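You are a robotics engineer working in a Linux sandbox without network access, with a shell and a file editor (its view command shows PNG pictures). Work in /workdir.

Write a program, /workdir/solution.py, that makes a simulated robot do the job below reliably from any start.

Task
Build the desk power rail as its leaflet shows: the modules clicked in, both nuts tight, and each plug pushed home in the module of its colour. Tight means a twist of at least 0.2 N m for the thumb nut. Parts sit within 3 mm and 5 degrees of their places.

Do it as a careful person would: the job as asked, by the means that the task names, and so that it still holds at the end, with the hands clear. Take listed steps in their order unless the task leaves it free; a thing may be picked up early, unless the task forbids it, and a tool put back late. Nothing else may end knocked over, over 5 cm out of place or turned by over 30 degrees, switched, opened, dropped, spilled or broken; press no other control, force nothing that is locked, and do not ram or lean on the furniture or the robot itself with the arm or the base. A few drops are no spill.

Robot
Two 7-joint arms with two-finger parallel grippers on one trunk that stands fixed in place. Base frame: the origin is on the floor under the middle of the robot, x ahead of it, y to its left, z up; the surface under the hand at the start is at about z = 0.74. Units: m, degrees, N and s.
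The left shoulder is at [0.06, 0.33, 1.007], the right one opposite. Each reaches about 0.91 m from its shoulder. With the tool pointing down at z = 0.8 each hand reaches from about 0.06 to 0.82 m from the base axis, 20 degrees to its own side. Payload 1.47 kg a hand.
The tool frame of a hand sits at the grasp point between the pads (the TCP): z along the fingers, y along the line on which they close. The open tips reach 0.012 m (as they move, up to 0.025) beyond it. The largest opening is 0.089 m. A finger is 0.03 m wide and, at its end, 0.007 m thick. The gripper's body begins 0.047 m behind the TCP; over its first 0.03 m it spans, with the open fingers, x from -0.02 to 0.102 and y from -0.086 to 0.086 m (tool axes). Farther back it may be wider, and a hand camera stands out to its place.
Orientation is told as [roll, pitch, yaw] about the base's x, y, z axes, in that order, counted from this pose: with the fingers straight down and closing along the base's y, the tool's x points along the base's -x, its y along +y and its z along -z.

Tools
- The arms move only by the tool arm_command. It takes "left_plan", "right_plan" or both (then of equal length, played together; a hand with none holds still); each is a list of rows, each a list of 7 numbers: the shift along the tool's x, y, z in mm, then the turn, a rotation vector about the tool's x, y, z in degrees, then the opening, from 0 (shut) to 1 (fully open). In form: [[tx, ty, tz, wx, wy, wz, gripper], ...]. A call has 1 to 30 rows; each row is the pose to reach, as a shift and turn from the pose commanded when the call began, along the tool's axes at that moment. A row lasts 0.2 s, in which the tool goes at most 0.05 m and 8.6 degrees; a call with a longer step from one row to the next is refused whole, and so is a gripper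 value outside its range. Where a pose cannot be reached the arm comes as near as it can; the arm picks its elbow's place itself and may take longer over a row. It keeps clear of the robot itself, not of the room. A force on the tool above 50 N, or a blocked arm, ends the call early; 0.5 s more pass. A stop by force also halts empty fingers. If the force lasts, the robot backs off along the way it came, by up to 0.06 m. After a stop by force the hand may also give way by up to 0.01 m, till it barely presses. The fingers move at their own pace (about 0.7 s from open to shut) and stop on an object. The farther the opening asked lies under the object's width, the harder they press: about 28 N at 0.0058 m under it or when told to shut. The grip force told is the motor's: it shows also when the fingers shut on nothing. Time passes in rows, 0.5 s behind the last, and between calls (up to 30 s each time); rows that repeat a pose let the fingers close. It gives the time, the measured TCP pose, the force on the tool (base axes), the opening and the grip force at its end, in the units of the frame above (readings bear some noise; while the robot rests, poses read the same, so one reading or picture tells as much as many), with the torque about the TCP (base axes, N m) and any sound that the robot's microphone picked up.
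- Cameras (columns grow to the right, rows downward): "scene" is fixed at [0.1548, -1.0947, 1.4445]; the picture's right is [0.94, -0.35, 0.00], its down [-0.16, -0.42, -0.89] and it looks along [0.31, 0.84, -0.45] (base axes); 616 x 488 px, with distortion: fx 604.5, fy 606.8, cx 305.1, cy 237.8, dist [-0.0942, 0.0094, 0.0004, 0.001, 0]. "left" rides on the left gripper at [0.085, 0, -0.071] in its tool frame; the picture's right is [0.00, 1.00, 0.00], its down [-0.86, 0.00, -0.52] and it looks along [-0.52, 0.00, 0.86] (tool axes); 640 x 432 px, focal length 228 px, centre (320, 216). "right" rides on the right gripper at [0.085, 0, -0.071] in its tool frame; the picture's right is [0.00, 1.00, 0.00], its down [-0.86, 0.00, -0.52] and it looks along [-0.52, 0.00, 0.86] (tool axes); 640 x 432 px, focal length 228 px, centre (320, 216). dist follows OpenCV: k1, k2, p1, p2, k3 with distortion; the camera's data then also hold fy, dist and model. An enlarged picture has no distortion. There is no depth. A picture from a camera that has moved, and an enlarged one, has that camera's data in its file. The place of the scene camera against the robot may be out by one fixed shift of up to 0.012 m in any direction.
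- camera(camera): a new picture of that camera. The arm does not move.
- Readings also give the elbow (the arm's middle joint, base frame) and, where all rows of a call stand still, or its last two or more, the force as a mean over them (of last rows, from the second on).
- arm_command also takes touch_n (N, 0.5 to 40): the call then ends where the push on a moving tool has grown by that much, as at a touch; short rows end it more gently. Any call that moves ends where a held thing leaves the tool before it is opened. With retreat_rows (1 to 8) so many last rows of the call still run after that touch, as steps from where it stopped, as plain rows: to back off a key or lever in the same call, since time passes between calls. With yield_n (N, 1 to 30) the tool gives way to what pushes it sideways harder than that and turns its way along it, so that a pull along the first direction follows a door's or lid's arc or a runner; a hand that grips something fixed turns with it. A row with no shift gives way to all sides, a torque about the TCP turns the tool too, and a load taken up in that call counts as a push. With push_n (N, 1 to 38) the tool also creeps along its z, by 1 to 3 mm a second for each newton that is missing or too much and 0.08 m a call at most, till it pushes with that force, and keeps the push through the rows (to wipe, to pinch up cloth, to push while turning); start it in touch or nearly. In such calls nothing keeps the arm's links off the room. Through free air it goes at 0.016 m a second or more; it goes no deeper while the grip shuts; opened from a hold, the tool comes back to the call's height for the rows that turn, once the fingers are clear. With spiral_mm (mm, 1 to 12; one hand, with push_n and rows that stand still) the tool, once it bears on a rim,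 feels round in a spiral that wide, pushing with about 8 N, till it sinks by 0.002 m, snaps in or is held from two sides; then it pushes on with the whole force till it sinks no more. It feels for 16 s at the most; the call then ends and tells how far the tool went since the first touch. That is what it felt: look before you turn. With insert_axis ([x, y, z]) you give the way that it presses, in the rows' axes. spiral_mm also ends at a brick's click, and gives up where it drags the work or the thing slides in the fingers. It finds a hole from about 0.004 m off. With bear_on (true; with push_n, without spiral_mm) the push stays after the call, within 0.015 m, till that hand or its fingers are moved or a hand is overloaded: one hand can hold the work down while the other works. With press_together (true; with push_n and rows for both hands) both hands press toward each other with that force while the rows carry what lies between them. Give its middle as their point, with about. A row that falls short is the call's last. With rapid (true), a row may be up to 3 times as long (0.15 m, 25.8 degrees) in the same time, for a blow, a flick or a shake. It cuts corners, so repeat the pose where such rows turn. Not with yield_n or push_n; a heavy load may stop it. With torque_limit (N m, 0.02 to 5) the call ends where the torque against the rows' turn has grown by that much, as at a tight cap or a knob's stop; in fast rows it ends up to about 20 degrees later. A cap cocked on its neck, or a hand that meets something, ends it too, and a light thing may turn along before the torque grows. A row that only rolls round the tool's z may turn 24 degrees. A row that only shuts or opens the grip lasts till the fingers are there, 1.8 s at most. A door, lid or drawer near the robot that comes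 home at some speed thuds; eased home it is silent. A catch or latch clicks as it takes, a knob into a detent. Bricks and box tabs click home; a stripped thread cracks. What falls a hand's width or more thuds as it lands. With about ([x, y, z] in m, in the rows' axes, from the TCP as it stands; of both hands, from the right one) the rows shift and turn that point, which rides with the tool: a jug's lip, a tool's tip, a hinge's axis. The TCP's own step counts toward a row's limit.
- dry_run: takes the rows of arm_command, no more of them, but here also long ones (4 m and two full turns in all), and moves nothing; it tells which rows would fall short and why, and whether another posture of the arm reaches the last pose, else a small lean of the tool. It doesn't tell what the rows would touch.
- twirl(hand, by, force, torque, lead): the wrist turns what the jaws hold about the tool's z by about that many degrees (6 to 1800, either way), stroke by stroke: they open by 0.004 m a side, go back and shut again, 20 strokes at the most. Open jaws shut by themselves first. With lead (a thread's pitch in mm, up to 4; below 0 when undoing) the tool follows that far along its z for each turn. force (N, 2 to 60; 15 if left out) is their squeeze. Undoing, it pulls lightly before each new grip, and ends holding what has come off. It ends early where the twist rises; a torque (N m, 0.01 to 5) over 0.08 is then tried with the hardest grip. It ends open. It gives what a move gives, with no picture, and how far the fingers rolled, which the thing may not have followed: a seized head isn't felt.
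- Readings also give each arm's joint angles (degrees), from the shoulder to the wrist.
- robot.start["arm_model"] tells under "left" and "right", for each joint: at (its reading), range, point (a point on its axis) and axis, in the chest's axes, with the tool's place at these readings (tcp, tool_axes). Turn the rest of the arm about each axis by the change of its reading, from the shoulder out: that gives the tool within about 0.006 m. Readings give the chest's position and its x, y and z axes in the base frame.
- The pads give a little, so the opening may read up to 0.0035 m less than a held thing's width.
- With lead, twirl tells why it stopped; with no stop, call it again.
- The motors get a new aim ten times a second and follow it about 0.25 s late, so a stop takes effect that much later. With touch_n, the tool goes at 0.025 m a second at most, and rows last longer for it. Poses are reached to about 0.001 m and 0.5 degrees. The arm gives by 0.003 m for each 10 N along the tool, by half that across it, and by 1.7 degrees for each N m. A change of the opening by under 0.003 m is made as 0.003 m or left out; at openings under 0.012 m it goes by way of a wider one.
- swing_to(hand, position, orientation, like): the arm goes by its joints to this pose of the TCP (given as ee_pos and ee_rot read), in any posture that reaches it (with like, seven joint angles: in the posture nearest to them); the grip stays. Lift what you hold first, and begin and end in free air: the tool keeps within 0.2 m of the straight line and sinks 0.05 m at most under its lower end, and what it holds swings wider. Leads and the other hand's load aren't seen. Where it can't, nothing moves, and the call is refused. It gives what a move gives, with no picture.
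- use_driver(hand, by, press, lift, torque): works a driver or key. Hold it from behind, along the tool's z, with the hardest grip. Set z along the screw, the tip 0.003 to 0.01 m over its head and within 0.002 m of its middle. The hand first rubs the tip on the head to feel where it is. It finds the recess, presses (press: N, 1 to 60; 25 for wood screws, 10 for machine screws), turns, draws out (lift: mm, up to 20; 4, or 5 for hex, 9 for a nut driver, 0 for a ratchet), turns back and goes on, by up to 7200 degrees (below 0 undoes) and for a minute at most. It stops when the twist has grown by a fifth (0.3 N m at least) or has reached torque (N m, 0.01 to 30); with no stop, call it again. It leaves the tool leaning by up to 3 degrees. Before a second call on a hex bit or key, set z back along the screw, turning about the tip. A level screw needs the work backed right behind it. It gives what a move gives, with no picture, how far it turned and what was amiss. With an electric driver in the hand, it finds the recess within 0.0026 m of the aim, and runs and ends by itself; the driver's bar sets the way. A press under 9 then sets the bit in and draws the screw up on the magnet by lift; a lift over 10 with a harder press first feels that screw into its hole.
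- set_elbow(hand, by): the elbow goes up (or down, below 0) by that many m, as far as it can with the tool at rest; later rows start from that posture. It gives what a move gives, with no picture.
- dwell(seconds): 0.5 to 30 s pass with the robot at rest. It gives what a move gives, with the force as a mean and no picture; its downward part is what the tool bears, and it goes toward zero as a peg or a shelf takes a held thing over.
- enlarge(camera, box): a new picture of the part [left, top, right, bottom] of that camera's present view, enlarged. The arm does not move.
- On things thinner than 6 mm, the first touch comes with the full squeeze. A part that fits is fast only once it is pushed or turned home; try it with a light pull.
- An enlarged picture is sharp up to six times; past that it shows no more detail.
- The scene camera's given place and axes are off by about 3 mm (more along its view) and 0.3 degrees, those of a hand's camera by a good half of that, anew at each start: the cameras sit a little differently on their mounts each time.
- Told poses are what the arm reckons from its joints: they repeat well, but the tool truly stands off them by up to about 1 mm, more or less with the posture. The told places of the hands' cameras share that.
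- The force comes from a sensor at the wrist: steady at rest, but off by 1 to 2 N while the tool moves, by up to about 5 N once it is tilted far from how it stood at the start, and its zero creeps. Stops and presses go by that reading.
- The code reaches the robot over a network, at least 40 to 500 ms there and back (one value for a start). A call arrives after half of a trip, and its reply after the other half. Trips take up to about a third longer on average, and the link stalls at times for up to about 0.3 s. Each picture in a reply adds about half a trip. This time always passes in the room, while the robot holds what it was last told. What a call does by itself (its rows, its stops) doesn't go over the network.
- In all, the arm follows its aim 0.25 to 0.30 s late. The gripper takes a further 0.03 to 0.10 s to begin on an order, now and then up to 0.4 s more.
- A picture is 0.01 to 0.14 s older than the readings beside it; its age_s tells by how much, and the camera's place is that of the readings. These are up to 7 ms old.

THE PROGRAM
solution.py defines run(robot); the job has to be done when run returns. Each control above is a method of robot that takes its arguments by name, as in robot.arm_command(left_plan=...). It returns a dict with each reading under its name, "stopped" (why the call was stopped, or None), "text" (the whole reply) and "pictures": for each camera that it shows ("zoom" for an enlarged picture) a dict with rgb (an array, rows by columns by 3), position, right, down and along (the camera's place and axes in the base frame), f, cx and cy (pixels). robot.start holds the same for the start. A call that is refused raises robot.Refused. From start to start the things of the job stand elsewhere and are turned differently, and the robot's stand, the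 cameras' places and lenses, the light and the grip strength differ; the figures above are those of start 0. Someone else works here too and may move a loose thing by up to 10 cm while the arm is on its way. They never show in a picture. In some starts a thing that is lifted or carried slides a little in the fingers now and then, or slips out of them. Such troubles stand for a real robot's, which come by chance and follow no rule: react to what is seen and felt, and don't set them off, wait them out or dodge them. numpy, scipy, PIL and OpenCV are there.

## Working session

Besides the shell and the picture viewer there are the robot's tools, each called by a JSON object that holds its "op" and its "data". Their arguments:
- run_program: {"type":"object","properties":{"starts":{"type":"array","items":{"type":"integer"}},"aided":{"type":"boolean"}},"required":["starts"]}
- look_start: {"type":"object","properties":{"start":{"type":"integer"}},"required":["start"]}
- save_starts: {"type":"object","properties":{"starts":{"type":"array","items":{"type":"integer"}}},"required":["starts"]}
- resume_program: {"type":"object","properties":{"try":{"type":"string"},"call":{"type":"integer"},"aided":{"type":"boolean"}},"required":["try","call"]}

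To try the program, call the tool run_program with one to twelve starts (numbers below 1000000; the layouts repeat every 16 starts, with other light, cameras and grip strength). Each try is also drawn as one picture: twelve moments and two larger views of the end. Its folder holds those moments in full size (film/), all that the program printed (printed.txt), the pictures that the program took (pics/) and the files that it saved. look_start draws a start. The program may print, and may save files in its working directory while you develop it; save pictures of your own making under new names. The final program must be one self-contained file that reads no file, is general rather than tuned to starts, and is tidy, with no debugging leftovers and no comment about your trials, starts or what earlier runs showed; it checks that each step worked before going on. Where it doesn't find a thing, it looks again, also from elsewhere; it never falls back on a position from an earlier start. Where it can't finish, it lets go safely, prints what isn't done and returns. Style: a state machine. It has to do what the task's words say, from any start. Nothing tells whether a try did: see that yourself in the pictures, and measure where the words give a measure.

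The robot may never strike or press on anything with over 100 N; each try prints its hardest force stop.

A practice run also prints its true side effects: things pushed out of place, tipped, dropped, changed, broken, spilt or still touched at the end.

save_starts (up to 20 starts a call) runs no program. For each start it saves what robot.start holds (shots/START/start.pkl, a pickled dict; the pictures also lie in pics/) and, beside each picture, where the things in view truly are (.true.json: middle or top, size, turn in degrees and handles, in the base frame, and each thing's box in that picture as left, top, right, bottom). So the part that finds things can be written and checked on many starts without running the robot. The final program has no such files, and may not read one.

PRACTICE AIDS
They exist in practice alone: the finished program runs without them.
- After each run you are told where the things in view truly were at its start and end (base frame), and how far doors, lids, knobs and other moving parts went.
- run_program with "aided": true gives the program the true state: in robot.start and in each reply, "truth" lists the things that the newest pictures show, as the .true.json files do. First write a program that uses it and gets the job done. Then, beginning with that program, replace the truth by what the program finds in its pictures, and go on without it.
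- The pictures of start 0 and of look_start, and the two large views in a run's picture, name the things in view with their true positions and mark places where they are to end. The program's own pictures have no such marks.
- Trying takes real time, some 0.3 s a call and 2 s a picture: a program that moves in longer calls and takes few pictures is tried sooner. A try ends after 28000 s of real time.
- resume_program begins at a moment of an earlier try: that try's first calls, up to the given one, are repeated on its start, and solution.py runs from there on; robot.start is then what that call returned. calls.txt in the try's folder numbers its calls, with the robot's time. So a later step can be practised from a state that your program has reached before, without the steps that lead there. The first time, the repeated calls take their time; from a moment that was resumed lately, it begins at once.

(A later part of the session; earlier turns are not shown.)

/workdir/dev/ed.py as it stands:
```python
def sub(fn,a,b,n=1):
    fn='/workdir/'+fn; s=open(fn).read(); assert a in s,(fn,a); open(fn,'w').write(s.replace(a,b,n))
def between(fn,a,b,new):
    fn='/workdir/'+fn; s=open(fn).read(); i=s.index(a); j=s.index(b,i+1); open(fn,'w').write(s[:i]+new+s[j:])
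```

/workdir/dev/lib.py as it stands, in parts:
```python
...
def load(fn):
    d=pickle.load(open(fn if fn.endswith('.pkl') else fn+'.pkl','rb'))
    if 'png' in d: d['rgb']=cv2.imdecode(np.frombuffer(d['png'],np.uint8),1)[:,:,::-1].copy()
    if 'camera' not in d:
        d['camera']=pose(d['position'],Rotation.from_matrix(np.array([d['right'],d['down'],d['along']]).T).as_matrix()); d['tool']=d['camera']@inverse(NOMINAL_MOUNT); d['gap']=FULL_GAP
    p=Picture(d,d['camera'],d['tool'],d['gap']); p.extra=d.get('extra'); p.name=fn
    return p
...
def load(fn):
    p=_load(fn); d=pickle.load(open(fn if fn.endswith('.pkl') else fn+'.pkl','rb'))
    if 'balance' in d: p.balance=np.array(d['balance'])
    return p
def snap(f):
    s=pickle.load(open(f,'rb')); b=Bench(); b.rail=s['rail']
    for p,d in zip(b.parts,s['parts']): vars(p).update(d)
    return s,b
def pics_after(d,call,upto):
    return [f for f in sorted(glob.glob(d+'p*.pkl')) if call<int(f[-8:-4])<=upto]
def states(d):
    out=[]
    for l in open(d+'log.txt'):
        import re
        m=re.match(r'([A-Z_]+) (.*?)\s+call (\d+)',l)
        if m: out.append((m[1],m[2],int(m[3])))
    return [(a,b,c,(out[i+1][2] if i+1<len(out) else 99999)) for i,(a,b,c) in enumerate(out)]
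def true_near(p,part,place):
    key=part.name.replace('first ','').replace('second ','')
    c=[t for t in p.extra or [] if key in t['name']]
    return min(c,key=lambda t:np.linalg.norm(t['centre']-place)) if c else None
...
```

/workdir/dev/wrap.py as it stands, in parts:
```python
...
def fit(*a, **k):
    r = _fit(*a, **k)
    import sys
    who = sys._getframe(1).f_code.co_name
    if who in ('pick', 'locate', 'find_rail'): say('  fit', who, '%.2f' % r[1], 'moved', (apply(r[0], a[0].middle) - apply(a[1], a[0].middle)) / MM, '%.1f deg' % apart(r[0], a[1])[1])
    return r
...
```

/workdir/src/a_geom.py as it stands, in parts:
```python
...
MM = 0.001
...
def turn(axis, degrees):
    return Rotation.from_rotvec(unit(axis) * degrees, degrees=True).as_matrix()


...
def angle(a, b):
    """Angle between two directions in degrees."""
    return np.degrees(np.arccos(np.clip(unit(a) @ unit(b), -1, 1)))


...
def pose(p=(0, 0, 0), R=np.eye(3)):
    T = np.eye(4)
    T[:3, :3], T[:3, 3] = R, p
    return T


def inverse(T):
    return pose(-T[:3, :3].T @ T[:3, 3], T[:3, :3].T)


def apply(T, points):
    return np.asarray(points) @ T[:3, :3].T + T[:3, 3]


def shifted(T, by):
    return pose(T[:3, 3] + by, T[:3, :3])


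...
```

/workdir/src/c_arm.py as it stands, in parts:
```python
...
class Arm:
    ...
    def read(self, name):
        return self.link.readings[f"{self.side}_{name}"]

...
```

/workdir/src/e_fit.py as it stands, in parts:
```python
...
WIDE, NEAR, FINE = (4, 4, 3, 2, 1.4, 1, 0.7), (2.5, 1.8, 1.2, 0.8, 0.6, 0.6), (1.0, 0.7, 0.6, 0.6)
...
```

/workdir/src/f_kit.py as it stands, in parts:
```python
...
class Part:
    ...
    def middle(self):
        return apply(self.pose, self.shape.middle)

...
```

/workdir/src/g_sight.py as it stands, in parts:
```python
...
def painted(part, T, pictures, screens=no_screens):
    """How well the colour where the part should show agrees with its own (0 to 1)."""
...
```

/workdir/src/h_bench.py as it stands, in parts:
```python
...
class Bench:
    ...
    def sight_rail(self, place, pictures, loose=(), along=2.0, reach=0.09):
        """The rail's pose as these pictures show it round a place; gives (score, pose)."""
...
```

```bash
cd /workdir && export OMP_NUM_THREADS=1 OPENBLAS_NUM_THREADS=1; python3 - <<'E'
exec(open('/workdir/dev/ed.py').read())
between('src/h_bench.py','    def offset_from_seat','    def find_fascia','''    def follow_rail(self, place, pictures, loose, reach):
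        """Sight the rail round a place and keep up with a board that has slid; gives the sighted pose."""
        score, rail = self.sight_rail(place, pictures, loose, reach=reach)
        if score < 0.2:
            return self.rail
        slide = 0.5 * (apply(rail @ inverse(self.rail), place) - place) * [1, 1, 0]
        self.rail = shifted(self.rail, slide)
        for part in self.parts:
            part.pose = shifted(part.pose, slide) if part.placed else part.pose
        return rail

    def offset_from_seat(self, part, pictures):
        """The part's pose in the frame of its seat if it is in or just above it, else None."""
        seat, reach = self.seat(part), part.shape.radius + 0.06
        seat = self.follow_rail(seat[:3, 3], pictures, [(part.shape, seat)], reach) @ part.seat
        screens = self.screens(seat[:3, 3], part, span=reach)
        starts = [pose(height * MM * Z) for height in (0, 3, 6, 9)]
        if part.kind == "module":
            starts += [pose(np.array([-tilt / 3, 0, 1.3]) * MM, turn(Y, tilt)) for tilt in (-7, 7)]
        found = [fit(part.shape, seat @ start, pictures, NEAR, (2, 2, 3, 4, 4, 2), screens)[::-1] for start in starts]
        score, T = max(found, key=first)
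        if score > 0.25 and (part.kind == "fascia" or painted(part, T, pictures, screens) > 0.4):
            return inverse(seat) @ T

''')
E
cat > dev/t28.py <<'E'
exec(open('/workdir/dev/lib.py').read())
np.set_printoptions(precision=1)
import collections
E=collections.defaultdict(list)
for d in sorted(glob.glob('/workdir/runs/%s*/'%sys.argv[1])):
    rail=None
    for st,name,c0,c1 in states(d):
        if st!='VERIFY' or (len(sys.argv)>2 and not any(a in name for a in sys.argv[2:])): continue
        s,b=snap(d+'s%04d_VERIFY.pkl'%c0); part=b.parts[s['part']]
        if rail is not None: b.rail=rail
        ps=[load(f) for f in pics_after(d,c0,c1)]
        o=b.offset_from_seat(part,ps); rail=b.rail
        t=true_near(ps[-1],part,apply(b.seat(part),part.shape.middle))
        tz=None if t is None else (t['centre'][2]-0.758-part.seat[2,3]-part.shape.middle[2])/MM
        if o is None: print(d[-8:-1],c0,name,'None',t); continue
        h=(apply(o,part.shape.middle)-part.shape.middle)[2]/MM; tilt=angle(o[:3,2],Z)
        if t is None or abs(h-tz)>1.3 or abs(tilt-t['tilt'])>2.5 or t['tilt']>3 or np.linalg.norm(o[:2,3])>1.5*MM: print(d[-8:-1],c0,name,o[:3,3]/MM,'h %.1f tilt %.1f'%(h,tilt),'true',None if t is None else ('%.1f'%tz,t['tilt']),'fast',part.fast)
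        if t is not None: E[part.kind].append([h,h-tz,tilt,tilt-t['tilt']])
for k,v in E.items(): print(k,len(v),np.mean(v,0),np.std(v,0))
E
time python3 dev/t28.py 012
```

```text
start32 175 second white socket module [1.5 0.1 0.8] h 0.8 tilt 0.9 true ('-0.0', 1) fast True
start32 260 blank module [4.7 0.1 1.3] h 1.2 tilt 7.1 true ('1.0', 7) fast False
start32 301 blank module [ 4.8 -0.1  1.4] h 1.2 tilt 7.2 true ('1.0', 7) fast False
start32 327 blank module [ 4.7 -0.1  1.4] h 1.3 tilt 7.1 true ('1.0', 7) fast False
start32 514 phone module [1.5 0.1 1.1] h 1.1 tilt 0.2 true ('1.0', 0) fast True
start32 574 network module [ 1.2 -0.7 11.4] h 11.4 tilt 1.2 true ('2.0', 11) fast False
start32 615 network module [4.5 0.4 1.1] h 1.0 tilt 7.1 true ('1.0', 7) fast False
start32 643 network module [4.4 0.4 1.1] h 1.0 tilt 6.9 true ('1.0', 7) fast False
start32 669 network module [4.5 0.3 1. ] h 0.9 tilt 7.1 true ('1.0', 7) fast False
start32 695 network module [4.4 0.4 1.2] h 1.1 tilt 6.9 true ('1.0', 7) fast False
start32 721 network module [4.5 0.3 1.1] h 1.0 tilt 7.0 true ('1.0', 7) fast False
start32 747 network module [4.5 0.3 1. ] h 0.9 tilt 7.1 true ('1.0', 7) fast False
start32 773 network module [4.4 0.4 1.1] h 1.0 tilt 6.9 true ('1.0', 7) fast False
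start32 799 network module [4.4 0.4 1.1] h 1.0 tilt 6.9 true ('1.0', 7) fast False
start32 872 network module [3.7 0.7 1.2] h 1.1 tilt 6.7 true ('1.0', 7) fast False
start32 889 network module [3.7 0.5 1.1] h 1.0 tilt 6.8 true ('1.0', 7) fast False
start32 906 network module [3.6 0.7 1.1] h 1.0 tilt 6.7 true ('1.0', 7) fast False
start32 1270 usb stick [-0.1  0.7  0.1] h 0.1 tilt 0.1 true None fast True
start32 1302 network tester [-0.   1.1  2.9] h 2.9 tilt 2.3 true None fast False
start32 1317 network tester [-0.7  1.2  1.7] h 1.7 tilt 2.2 true None fast True
start32 1330 network tester [-0.8  1.2  1.6] h 1.6 tilt 2.2 true None fast True
start32 1366 video stick [-0.5  0.3 -0.2] h -0.2 tilt 1.8 true None fast True
start33 105 first white socket module [1.6 0.1 0.5] h 0.5 tilt 0.5 true ('1.0', 0) fast True
start33 133 second white socket module [ 1.7 -0.1  0.7] h 0.7 tilt 0.5 true ('1.0', 0) fast True
start33 165 red socket module [1.9 0.  0.9] h 0.9 tilt 2.4 true ('1.0', 1) fast True
start33 239 blank module [-1.4 -0.7  9.7] h 9.7 tilt 0.2 true ('1.0', 8) fast False
start33 272 blank module [ 1.3 -0.6  1. ] h 1.0 tilt 2.3 true ('2.0', 7) fast False
start33 545 video module [ 1.6 -0.2  0.6] h 0.6 tilt 0.9 true ('1.0', 1) fast True
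start33 846 usb stick [-0.2  0.1  0.6] h 0.6 tilt 1.4 true None fast True
start33 877 network tester [-0.5  1.3  1.8] h 1.8 tilt 2.6 true None fast True
start33 890 network tester [-0.9  1.2  0.5] h 0.5 tilt 2.5 true None fast True
start33 903 network tester [-0.7  1.2  1.7] h 1.7 tilt 2.3 true None fast True
start33 939 video stick [0.2 0.6 0.1] h 0.1 tilt 0.7 true None fast True
start34 115 first white socket module [1.6 0.1 0.4] h 0.4 tilt 1.2 true ('1.0', 1) fast True
start34 149 second white socket module [1.6 0.1 0.7] h 0.7 tilt 0.8 true ('1.0', 1) fast True
start34 229 blank module [ 1.6 -0.   1. ] h 1.0 tilt 0.4 true ('1.0', 0) fast True
start34 277 usb module [ 1.5 -0.2  0.9] h 0.9 tilt 0.2 true ('1.0', 0) fast True
start34 721 first thumb nut None {'name': 'thumb nut', 'centre': [0.531, 0.196, 0.795], 'size': [0.026, 0.025, 0.015], 'yaw': 57.0, 'tilt': 0, 'foot_top_z': [0.788, 0.803]}
start34 837 usb stick [-0.2  1.   0.1] h 0.1 tilt 0.0 true None fast True
start34 908 network tester [0.2 0.9 0. ] h 0.0 tilt 0.7 true None fast True
start34 939 video stick [-0.1  1.  -0.4] h -0.4 tilt 0.1 true None fast True
start37 83 switch module [1.5 0.7 1.6] h 1.6 tilt 1.3 true ('1.2', 2) fast True
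start37 169 second white socket module None {'name': 'white socket module', 'centre': [0.529, 0.207, 0.777], 'size': [0.045, 0.045, 0.028], 'yaw': -89.0, 'tilt': 1, 'foot_top_z': [0.763, 0.792]}
start37 351 blank module [3.8 0.1 1.5] h 1.4 tilt 6.6 true ('1.0', 7) fast False
start37 368 blank module [3.9 0.2 1.5] h 1.4 tilt 6.7 true ('1.0', 7) fast False
start37 385 blank module [3.8 0.3 1.5] h 1.4 tilt 6.6 true ('1.0', 7) fast False
start37 402 blank module [4.  0.4 1.3] h 1.2 tilt 6.7 true ('1.0', 7) fast False
start37 581 phone module [3.5 0.5 1.3] h 1.2 tilt 6.4 true ('1.0', 7) fast False
start37 647 phone module [4.1 0.6 1.3] h 1.2 tilt 6.8 true ('1.0', 7) fast False
start37 900 video module [3.4 0.1 0.2] h 0.1 tilt 7.4 true ('1.0', 7) fast False
start37 917 video module [3.3 0.2 0.2] h 0.1 tilt 7.4 true ('1.0', 7) fast False
start37 934 video module [2.9 0.4 1.1] h 1.0 tilt 7.3 true ('1.0', 7) fast False
start37 951 video module [3.  0.4 0.9] h 0.8 tilt 7.3 true ('1.0', 7) fast False
start37 984 video module [3.8 0.4 1.6] h 1.5 tilt 7.2 true ('1.0', 7) fast False
start37 1001 video module [3.7 0.3 1.6] h 1.5 tilt 7.1 true ('1.0', 7) fast False
start37 1018 video module [3.9 0.3 1.6] h 1.5 tilt 7.3 true ('1.0', 7) fast False
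start37 1035 video module [4.  0.3 0.6] h 0.5 tilt 7.2 true ('1.0', 7) fast False
start37 1073 video module [3.2 0.2 0.6] h 0.5 tilt 7.0 true ('1.0', 7) fast False
start37 1090 video module [3.7 0.8 1.5] h 1.4 tilt 6.9 true ('1.0', 7) fast False
start37 1107 video module [3.7 0.4 1.3] h 1.2 tilt 6.9 true ('1.0', 7) fast False
start37 1124 video module [3.7 0.5 1.3] h 1.2 tilt 6.8 true ('1.0', 7) fast False
start37 1137 video module [3.  0.4 0.6] h 0.5 tilt 6.8 true ('1.0', 7) fast False
start37 1153 video module [3.2 0.5 0.6] h 0.5 tilt 6.8 true ('1.0', 7) fast False
start37 1170 video module [3.  0.4 0.5] h 0.4 tilt 6.8 true ('1.0', 7) fast False
start37 1187 video module [3.4 0.4 1.4] h 1.3 tilt 6.5 true ('1.0', 7) fast False
start37 1220 video module [-0.5  0.1 10.5] h 10.5 tilt 0.2 true ('1.0', 11) fast False
start37 1248 video module [ 2.5 -0.4  0.7] h 0.6 tilt 6.8 true ('1.0', 7) fast False
start37 1265 video module [ 2.8 -0.2  1.3] h 1.2 tilt 6.3 true ('1.0', 7) fast False
start37 1282 video module [ 2.7 -0.   1.4] h 1.4 tilt 6.2 true ('1.0', 7) fast False
start37 1520 fascia [ 1.3 -0.5 -1.1] h -1.1 tilt 0.2 true ('0.5', 0) fast False
start37 1687 usb stick [-0.2  1.  -0. ] h -0.0 tilt 2.5 true None fast True
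start37 1716 network tester [-0.4  1.1  1.1] h 1.0 tilt 3.8 true None fast True
start37 1751 video stick [-0.3  0.8 -0.3] h -0.3 tilt 0.4 true None fast True
module 86 [ 1.2  0.4  3.6 -0.4] [1.8 1.7 3.1 1.9]
block 14 [-0.1 -0.1  0.3  0.3] [0.4 0.4 0.2 0.2]
fascia 4 [ 0.5 -0.   0.2  0.2] [1.  1.  0.1 0.1]
nut 7 [-0.2  0.3  0.5  0.5] [0.2 0.2 0.2 0.2]
plug 4 [0.1 0.1 0.7 0.5] [0.2 0.2 0.2 0.3]
real	1m11.501s
user	1m10.094s
sys	0m0.435s
```

```bash
cd /workdir && wc -l src/*.py && cat src/a_geom.py src/b_kin.py src/c_arm.py
```

```text
    85 src/a_geom.py
    66 src/b_kin.py
   231 src/c_arm.py
   147 src/d_shape.py
   106 src/e_fit.py
   144 src/f_kit.py
   296 src/g_sight.py
   241 src/h_bench.py
   263 src/i_plan.py
   437 src/j_job.py
  2016 total
import collections
import enum
import functools
import itertools
import operator

import cv2
import numpy as np
from scipy.optimize import linear_sum_assignment
from scipy.spatial.transform import Rotation

MM = 0.001
X, Y, Z = np.eye(3)
HANDS = ("left", "right")
FINGERS_DOWN = np.diag([-1.0, 1.0, -1.0])
HALF_TURN = np.diag([-1.0, -1.0, 1.0, 1.0])
first = operator.itemgetter(0)


# ---------------------------------------------------------------- geometry

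def unit(v):
    v = np.asarray(v, float)
    return v / np.linalg.norm(v, axis=-1, keepdims=True)


def turn(axis, degrees):
    return Rotation.from_rotvec(unit(axis) * degrees, degrees=True).as_matrix()


def rotvec(R):
    """Rotation vector in degrees."""
    return Rotation.from_matrix(R).as_rotvec(degrees=True)


def angle(a, b):
    """Angle between two directions in degrees."""
    return np.degrees(np.arccos(np.clip(unit(a) @ unit(b), -1, 1)))


def align(a, b):
    """The least rotation that takes direction a to direction b."""
    axis = np.cross(a, b)
    if np.linalg.norm(axis) < 1e-9:
        return np.eye(3) if np.dot(a, b) > 0 else turn(np.cross(a, [0.6, 0.8, 0.01]), 180)
    return turn(axis, angle(a, b))


def pose(p=(0, 0, 0), R=np.eye(3)):
    T = np.eye(4)
    T[:3, :3], T[:3, 3] = R, p
    return T


def inverse(T):
    return pose(-T[:3, :3].T @ T[:3, 3], T[:3, :3].T)


def apply(T, points):
    return np.asarray(points) @ T[:3, :3].T + T[:3, 3]


def shifted(T, by):
    return pose(T[:3, 3] + by, T[:3, :3])


def apart(A, B):
    """Distance and angle between two poses."""
    return (np.linalg.norm(A[:3, 3] - B[:3, 3]),
            np.linalg.norm(rotvec(A[:3, :3].T @ B[:3, :3])))


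def blend(A, B, share):
    """The pose that lies this share of the way from A to B."""
    R = Rotation.from_rotvec(share * rotvec(B[:3, :3] @ A[:3, :3].T), degrees=True).as_matrix()
    return pose(A[:3, 3] + share * (B - A)[:3, 3], R @ A[:3, :3])


def heading(T):
    return np.degrees(np.arctan2(T[1, 0], T[0, 0]))


def hand_down(yaw, lean=0.0):
    """Fingers down, leaning by `lean` so that the camera's side rises."""
    return turn(Z, yaw) @ FINGERS_DOWN @ turn(Y, lean)


# -------------------------------------------------------------- kinematics

class Kinematics:
    """One arm's chain, solved for many poses at once (angles in radians)."""

    def __init__(self, model, chest):
        self.q0 = np.radians(model["at"])
        self.low, self.high = np.radians(model["range"]).T
        self.axes = unit(np.array(model["axis"]) @ chest[:3, :3].T)
        self.points = apply(chest, model["point"])
        self.tool = chest @ pose(model["tcp"], np.array(model["tool_axes"]).T)
        self.shoulder = self.points[0]

    def forward(self, q):
        """Tool rotations and places, and each joint's axis and point."""
        n = len(q)
        R, t = np.tile(np.eye(3), (n, 1, 1)), np.zeros((n, 3))
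        axes, points = np.empty((n, 7, 3)), np.empty((n, 7, 3))
        for j, (a, p) in enumerate(zip(self.axes, self.points)):
            axes[:, j], points[:, j] = R @ a, R @ p + t
            K = np.cross(np.eye(3), a)
            d = (q[:, j] - self.q0[j])[:, None, None]
            R = R @ (np.eye(3) + np.sin(d) * K + (1 - np.cos(d)) * (K @ K))
            t = points[:, j] - R @ p
        return R @ self.tool[:3, :3], R @ self.tool[:3, 3] + t, axes, points

    def converge(self, targets, q, rounds, settle=0.3):
        """Damped least squares that draws the elbow upward; gives joints and misses."""
        q = q.copy()
        for _ in range(rounds + 1):
            R, t, axes, points = self.forward(q)
            spin = Rotation.from_matrix(targets[:, :3, :3] @ R.transpose(0, 2, 1)).as_rotvec()
            miss = np.hstack([targets[:, :3, 3] - t, 0.2 * spin])
            J = np.concatenate([np.cross(axes, t[:, None] - points), 0.2 * axes], axis=2)
            size = np.linalg.norm(miss, axis=1)
            damping = (1e-5 + 0.05 * size ** 2)[:, None, None] * np.eye(6)
            pull = np.zeros_like(q)
            pull[:, 2] = -settle * q[:, 2]
            rest = miss - np.einsum("njk,nj->nk", J, pull)
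            step = pull + (J @ np.linalg.solve(J.transpose(0, 2, 1) @ J + damping, rest[..., None]))[..., 0]
            step *= np.minimum(1, 0.5 / (np.abs(step).max(axis=1, keepdims=True) + 1e-9))
            q[:, :6] = np.clip(q + step, self.low, self.high)[:, :6]
            q[:, 6] += step[:, 6]
        return q, size

    def slack(self, q):
        """Least room left to a joint's end (degrees) or to the stretched or folded arm (mm)."""
        ends = np.degrees(np.minimum(q - self.low, self.high - q)).min(axis=1)
        wrist = self.forward(q)[3][:, 4] - self.shoulder
        stretch, fold = 0.648 - np.linalg.norm(wrist, axis=1), np.hypot(*wrist[:, :2].T) - 0.17
        return np.minimum(ends, np.minimum(stretch, fold) / MM)

    def solve(self, targets):
        """An elbow-up posture for each target and its slack (negative: out of reach)."""
        targets = np.asarray(targets)
        wrist = targets[:, :3, 3] - 0.25 * targets[:, :3, 2] - self.shoulder
        q = np.tile(np.radians([0.0, 10, 0, 80, 0, 70, 0]), (len(targets), 1))
        q[:, 0] = np.arctan2(wrist[:, 1], wrist[:, 0]) * self.axes[0][2]
        R = self.forward(q)[0]
        twist = Rotation.from_matrix(R.transpose(0, 2, 1) @ targets[:, :3, :3]).as_quat()
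        q[:, 6] += 2 * np.arctan2(twist[:, 2], twist[:, 3]) * np.sign(self.axes[6] @ self.tool[:3, 2])
        q, miss = self.converge(targets, q, 25)
        q[:, 6] = (q[:, 6] + np.pi) % (2 * np.pi) - np.pi
        return q, np.where(miss < 1 * MM, self.slack(q), -1.0)


# ---------------------------------------------------------- arms and cameras

FULL_GAP = 88.8 * MM
ROW_SHIFT, ROW_TURN = 40 * MM, 8.0
NOMINAL_MOUNT = pose([0.085, 0, -0.071], np.array([Y, -unit([0.8563, 0, 0.5165]), unit([-0.5165, 0, 0.8563])]).T)


class Setback(Exception):
    """A step did not work out; the state machine looks again and retries."""


class Dropped(Setback):
    """The part has left the fingers."""


class Picture:
    """A pinhole picture with the pose of its camera and of the hand that took it."""

    def __init__(self, shot, camera, tool, gap, balance=(0.0, 0.0)):
        self.rgb, self.balance = shot["rgb"], np.asarray(balance)
        self.f, self.centre = shot["f"], np.array([shot["cx"], shot["cy"]])
        self.camera, self.tool, self.gap, self.fingers = camera, tool, gap, finger_shape(gap)
        self.size = np.array(self.rgb.shape[1::-1])
        self.field = EdgeField(self)

    @property
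    def eye(self):
        return self.camera[:3, 3]

    def project(self, points):
        local = (np.asarray(points) - self.eye) @ self.camera[:3, :3]
        return self.centre + self.f * local[..., :2] / np.maximum(local[..., 2:], 1e-3) - 0.5

    def rays(self, pixels):
        flat = (np.asarray(pixels) + 0.5 - self.centre) / self.f
        return np.concatenate([flat, np.ones_like(flat[..., :1])], axis=-1) @ self.camera[:3, :3].T

    def at_height(self, pixels, z):
        rays = self.rays(pixels)
        return self.eye + rays * (z - self.eye[2]) / rays[..., 2:]


class Link:
    """The robot's calls, keeping the newest readings and a count of the snaps heard."""

    def __init__(self, robot):
        self.robot, self.readings, self.snaps = robot, robot.start, 0

    def __call__(self, name, **arguments):
        try:
            reply = getattr(self.robot, name)(**arguments)
        except self.robot.Refused as refusal:
            raise Setback(f"{name} was refused: {refusal}") from refusal
        if "left_ee_pos" in reply:
            self.readings = reply
        self.snaps += any(line.startswith("heard") and "snap" in line for line in reply["text"].splitlines())
        return reply


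class Arm:
    """One arm with its gripper and camera."""

    def __init__(self, link, side):
        self.link, self.side = link, side
        self.sign = 1 if side == "left" else -1
        start = link.readings
        chest = pose(start["chest position"], np.array(start["chest axes"]).T)
        self.chain = Kinematics(start["arm_model"][side], chest)
        self.aim, self.opening = self.tool, FULL_GAP
        self.holding, self.arrivals, self.zero = False, 0, np.zeros(3)
        self.home = pose([0.36, self.sign * 0.42, 1.0], hand_down(180))
        self.mount, self.told_mounts, self.balance = NOMINAL_MOUNT, [], np.zeros(2)

    def read(self, name):
        return self.link.readings[f"{self.side}_{name}"]

    @property
    def tool(self):
        R = Rotation.from_euler("xyz", self.read("ee_rot"), degrees=True).as_matrix()
        return pose(self.read("ee_pos"), R @ FINGERS_DOWN)

    @property
    def joints(self):
        return np.radians(self.read("joint angles"))

    @property
    def gap(self):
        return self.read("finger_gap")

    @property
    def force(self):
        return np.array(self.read("contact_force")) - self.zero

    def play(self, poses, **options):
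        """Run through the poses, a row each; tells whether a touch or a search ended the call."""
        while poses:
            start, local = self.aim, [inverse(self.aim) @ T for T in poses[:30]]
            wide = [i for i, T in enumerate(local) if i and np.linalg.norm(rotvec(T[:3, :3])) > 165]
            rows = [[*map(float, T[:3, 3] / MM), *map(float, rotvec(T[:3, :3])), float(self.opening / FULL_GAP)]
                    for T in local[:min(wide, default=30)]]
            reply = self.link("arm_command", **{f"{self.side}_plan": rows}, **options)
            self.aim, poses, stop = poses[len(rows) - 1], poses[len(rows):], reply["stopped"] or ""
            short = "out of reach" in reply["text"]
            if "on the row's line" in stop:
                way = unit((self.aim - start)[:3, 3])
                self.aim = shifted(self.aim, way * (way @ (self.tool - self.aim)[:3, 3]))
            elif stop or short:
                self.aim, self.arrivals = self.tool, 0
            if "left the tool" in stop and self.holding:
                raise Dropped("the part slipped from the fingers")
            if short or stop and not options and "left the tool" not in stop:
                raise Setback(stop or "a pose was out of reach")
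            if stop:
                return True
        return False

    def path(self, goal, start=None, step=ROW_SHIFT, wind=0):
        """Rows on a straight line that start and end gently; `wind` adds whole turns."""
        start = self.aim if start is None else start
        tilts = [align(-Z, T[:3, 2]) for T in (start, goal)]
        yaw = rotvec(tilts[1].T @ goal[:3, :3] @ start[:3, :3].T @ tilts[0])[2] + 360 * wind
        leans = [rotvec(t) for t in tilts]
        shift = goal[:3, 3] - start[:3, 3]
        way, sweep = np.linalg.norm(shift) + 1e-9, abs(yaw) + np.linalg.norm(leans[1] - leans[0]) + 1e-9
        length = max(way / step, sweep / ROW_TURN, 1e-6)
        ease = min(1.0, length * min(3 * MM / way, 1.5 / sweep))
        marks = [0.0]
        while marks[-1] < length - 1e-9:
            left = length - marks[-1]
            marks.append(marks[-1] + (left if left < 1.7 * ease and len(marks) > 1 else
                                      min(1.0, ease + 1.5 * marks[-1], max(ease, 0.55 * left), left)))
        poses = []
        for s in 1 - np.array(marks[-2::-1]) / length:
            lean = Rotation.from_rotvec(leans[0] + s * (leans[1] - leans[0]), degrees=True).as_matrix()
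            poses.append(pose(start[:3, 3] + s * shift, lean @ turn(Z, s * yaw) @ tilts[0].T @ start[:3, :3]))
        return poses

    def arrive(self, poses):
        """Play a path through free air; what the readings show of a drift of the aim is averaged in."""
        for _ in range(3):
            self.play(poses)
            shift, twist = apart(self.tool, poses[-1])
            astray = shift > 2 * MM or twist > 1.2
            self.arrivals = 1 if astray else self.arrivals + 1
            self.aim = blend(self.aim, self.tool, max(1 / self.arrivals, 0.15))
            if not astray:
                break
            poses = self.path(poses[-1])
        self.zero = self.zero + self.force

    def line(self, goal):
        self.arrive(self.path(goal))

    def feel(self, shift, force=4):
        """Shift the tool slowly until it touches something; tells whether it did."""
        return self.play(self.path(shifted(self.aim, shift), step=5 * MM), touch_n=force)

    def push(self, force, **options):
        """Bear straight down with this force, easing off what presses sideways."""
        eased = self.aim if options else shifted(self.aim, self.force * [1, 1, 0] * 0.2 * MM)
        self.play([eased] * 5, push_n=force, insert_axis=(self.aim[:3, :3].T @ -Z).tolist(), **options)

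    def unload(self):
        """Take back the arm's wind-up after a push."""
        wound = self.aim
        self.play(self.path(pose([*self.tool[:2, 3], wound[2, 3] + max(self.force[2], 0) * 0.45 * MM], wound[:3, :3])))
        self.aim, self.arrivals = pose([*self.aim[:2, 3], self.tool[2, 3]], self.aim[:3, :3]), 0

    def set_opening(self, gap):
        gap = float(np.clip(gap, 0, FULL_GAP))
        if abs(gap - self.opening) > 1 * MM:
            self.opening = gap
            self.play([self.aim])

    def follows(self, poses):
        """The least slack of the joints along these poses, from the present posture."""
        q, least = self.joints[None], []
        for T in poses[::-3][::-1]:
            q, miss = self.chain.converge(T[None], q, 4, settle=0.02)
            least.append(self.chain.slack(q)[0] if miss[0] < 2 * MM else -90.0)
        return min(least[len(least) // 4:])

    def swing(self, goal):
        q, _ = self.chain.solve([goal])
        euler = Rotation.from_matrix(goal[:3, :3] @ FINGERS_DOWN).as_euler("xyz", degrees=True)
        reply = self.link("swing_to", hand=self.side, position=goal[:3, 3].tolist(),
                          orientation=euler.tolist(), like=np.degrees(q[0]).tolist())
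        self.aim = self.tool if reply["stopped"] else goal

    def twirl(self, degrees, **options):
        """Turn a nut stroke by stroke; tells whether the twist rose to the torque asked for."""
        reply = self.link("twirl", hand=self.side, by=degrees, **options)
        self.aim, self.opening, self.arrivals = self.tool, self.gap, 0
        return "rose to the torque" in reply["text"]

    def wrap(self, shot):
        axes = np.array([shot["right"], shot["down"], shot["along"]]).T
        told = pose(shot["position"], Rotation.from_matrix(axes).as_matrix())
        self.told_mounts.append(inverse(self.tool) @ told)
        mounts = np.array(self.told_mounts)
        mean = pose(mounts[:, :3, 3].mean(axis=0), Rotation.from_matrix(mounts[:, :3, :3]).mean().as_matrix())
        tool = told @ inverse(mean)
        return Picture(shot, tool @ self.mount, tool, self.gap, self.balance)

    def picture(self, pixel=(320, 216), zoom=1.0):
        """A picture, enlarged round a pixel of the full view."""
        if zoom <= 1:
            return self.wrap(self.link("camera", camera=self.side)["pictures"][self.side])
        half = np.array([320, 216]) / zoom
        middle = np.clip(pixel, half, np.array([640, 432]) - half)
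        box = [*map(float, middle - half), *map(float, middle + half)]
        return self.wrap(self.link("enlarge", camera=self.side, box=box)["pictures"]["zoom"])

    def close_up(self, point, span):
        """A picture that shows about `span` metres from top to bottom round the point."""
        local = apply(inverse(self.tool @ self.mount), point)
        zoom = np.clip(432 * local[2] / (228 * span), 1.0, 6.0)
        return self.picture(np.array([320, 216]) + 228 * local[:2] / local[2], zoom)

    def calibrate(self):
        """Find how the camera sits on the hand, from the edges of the open finger tips."""
        pictures = [self.picture((column, 300), 4) for column in (210, 430)]
        for picture in pictures:
            picture.camera = NOMINAL_MOUNT
        starts = [pose(NOMINAL_MOUNT[:3, 2] * k * MM) for k in (-3, 0, 3)]
        score, T = max((fit(FINGER_TIPS, T, pictures, WIDE + FINE, (5, 5, 5, 0.15, 0.15, 0.15))[::-1] for T in starts), key=first)
        if score > 0.3:
            self.mount = inverse(T) @ NOMINAL_MOUNT
        return score > 0.3
```

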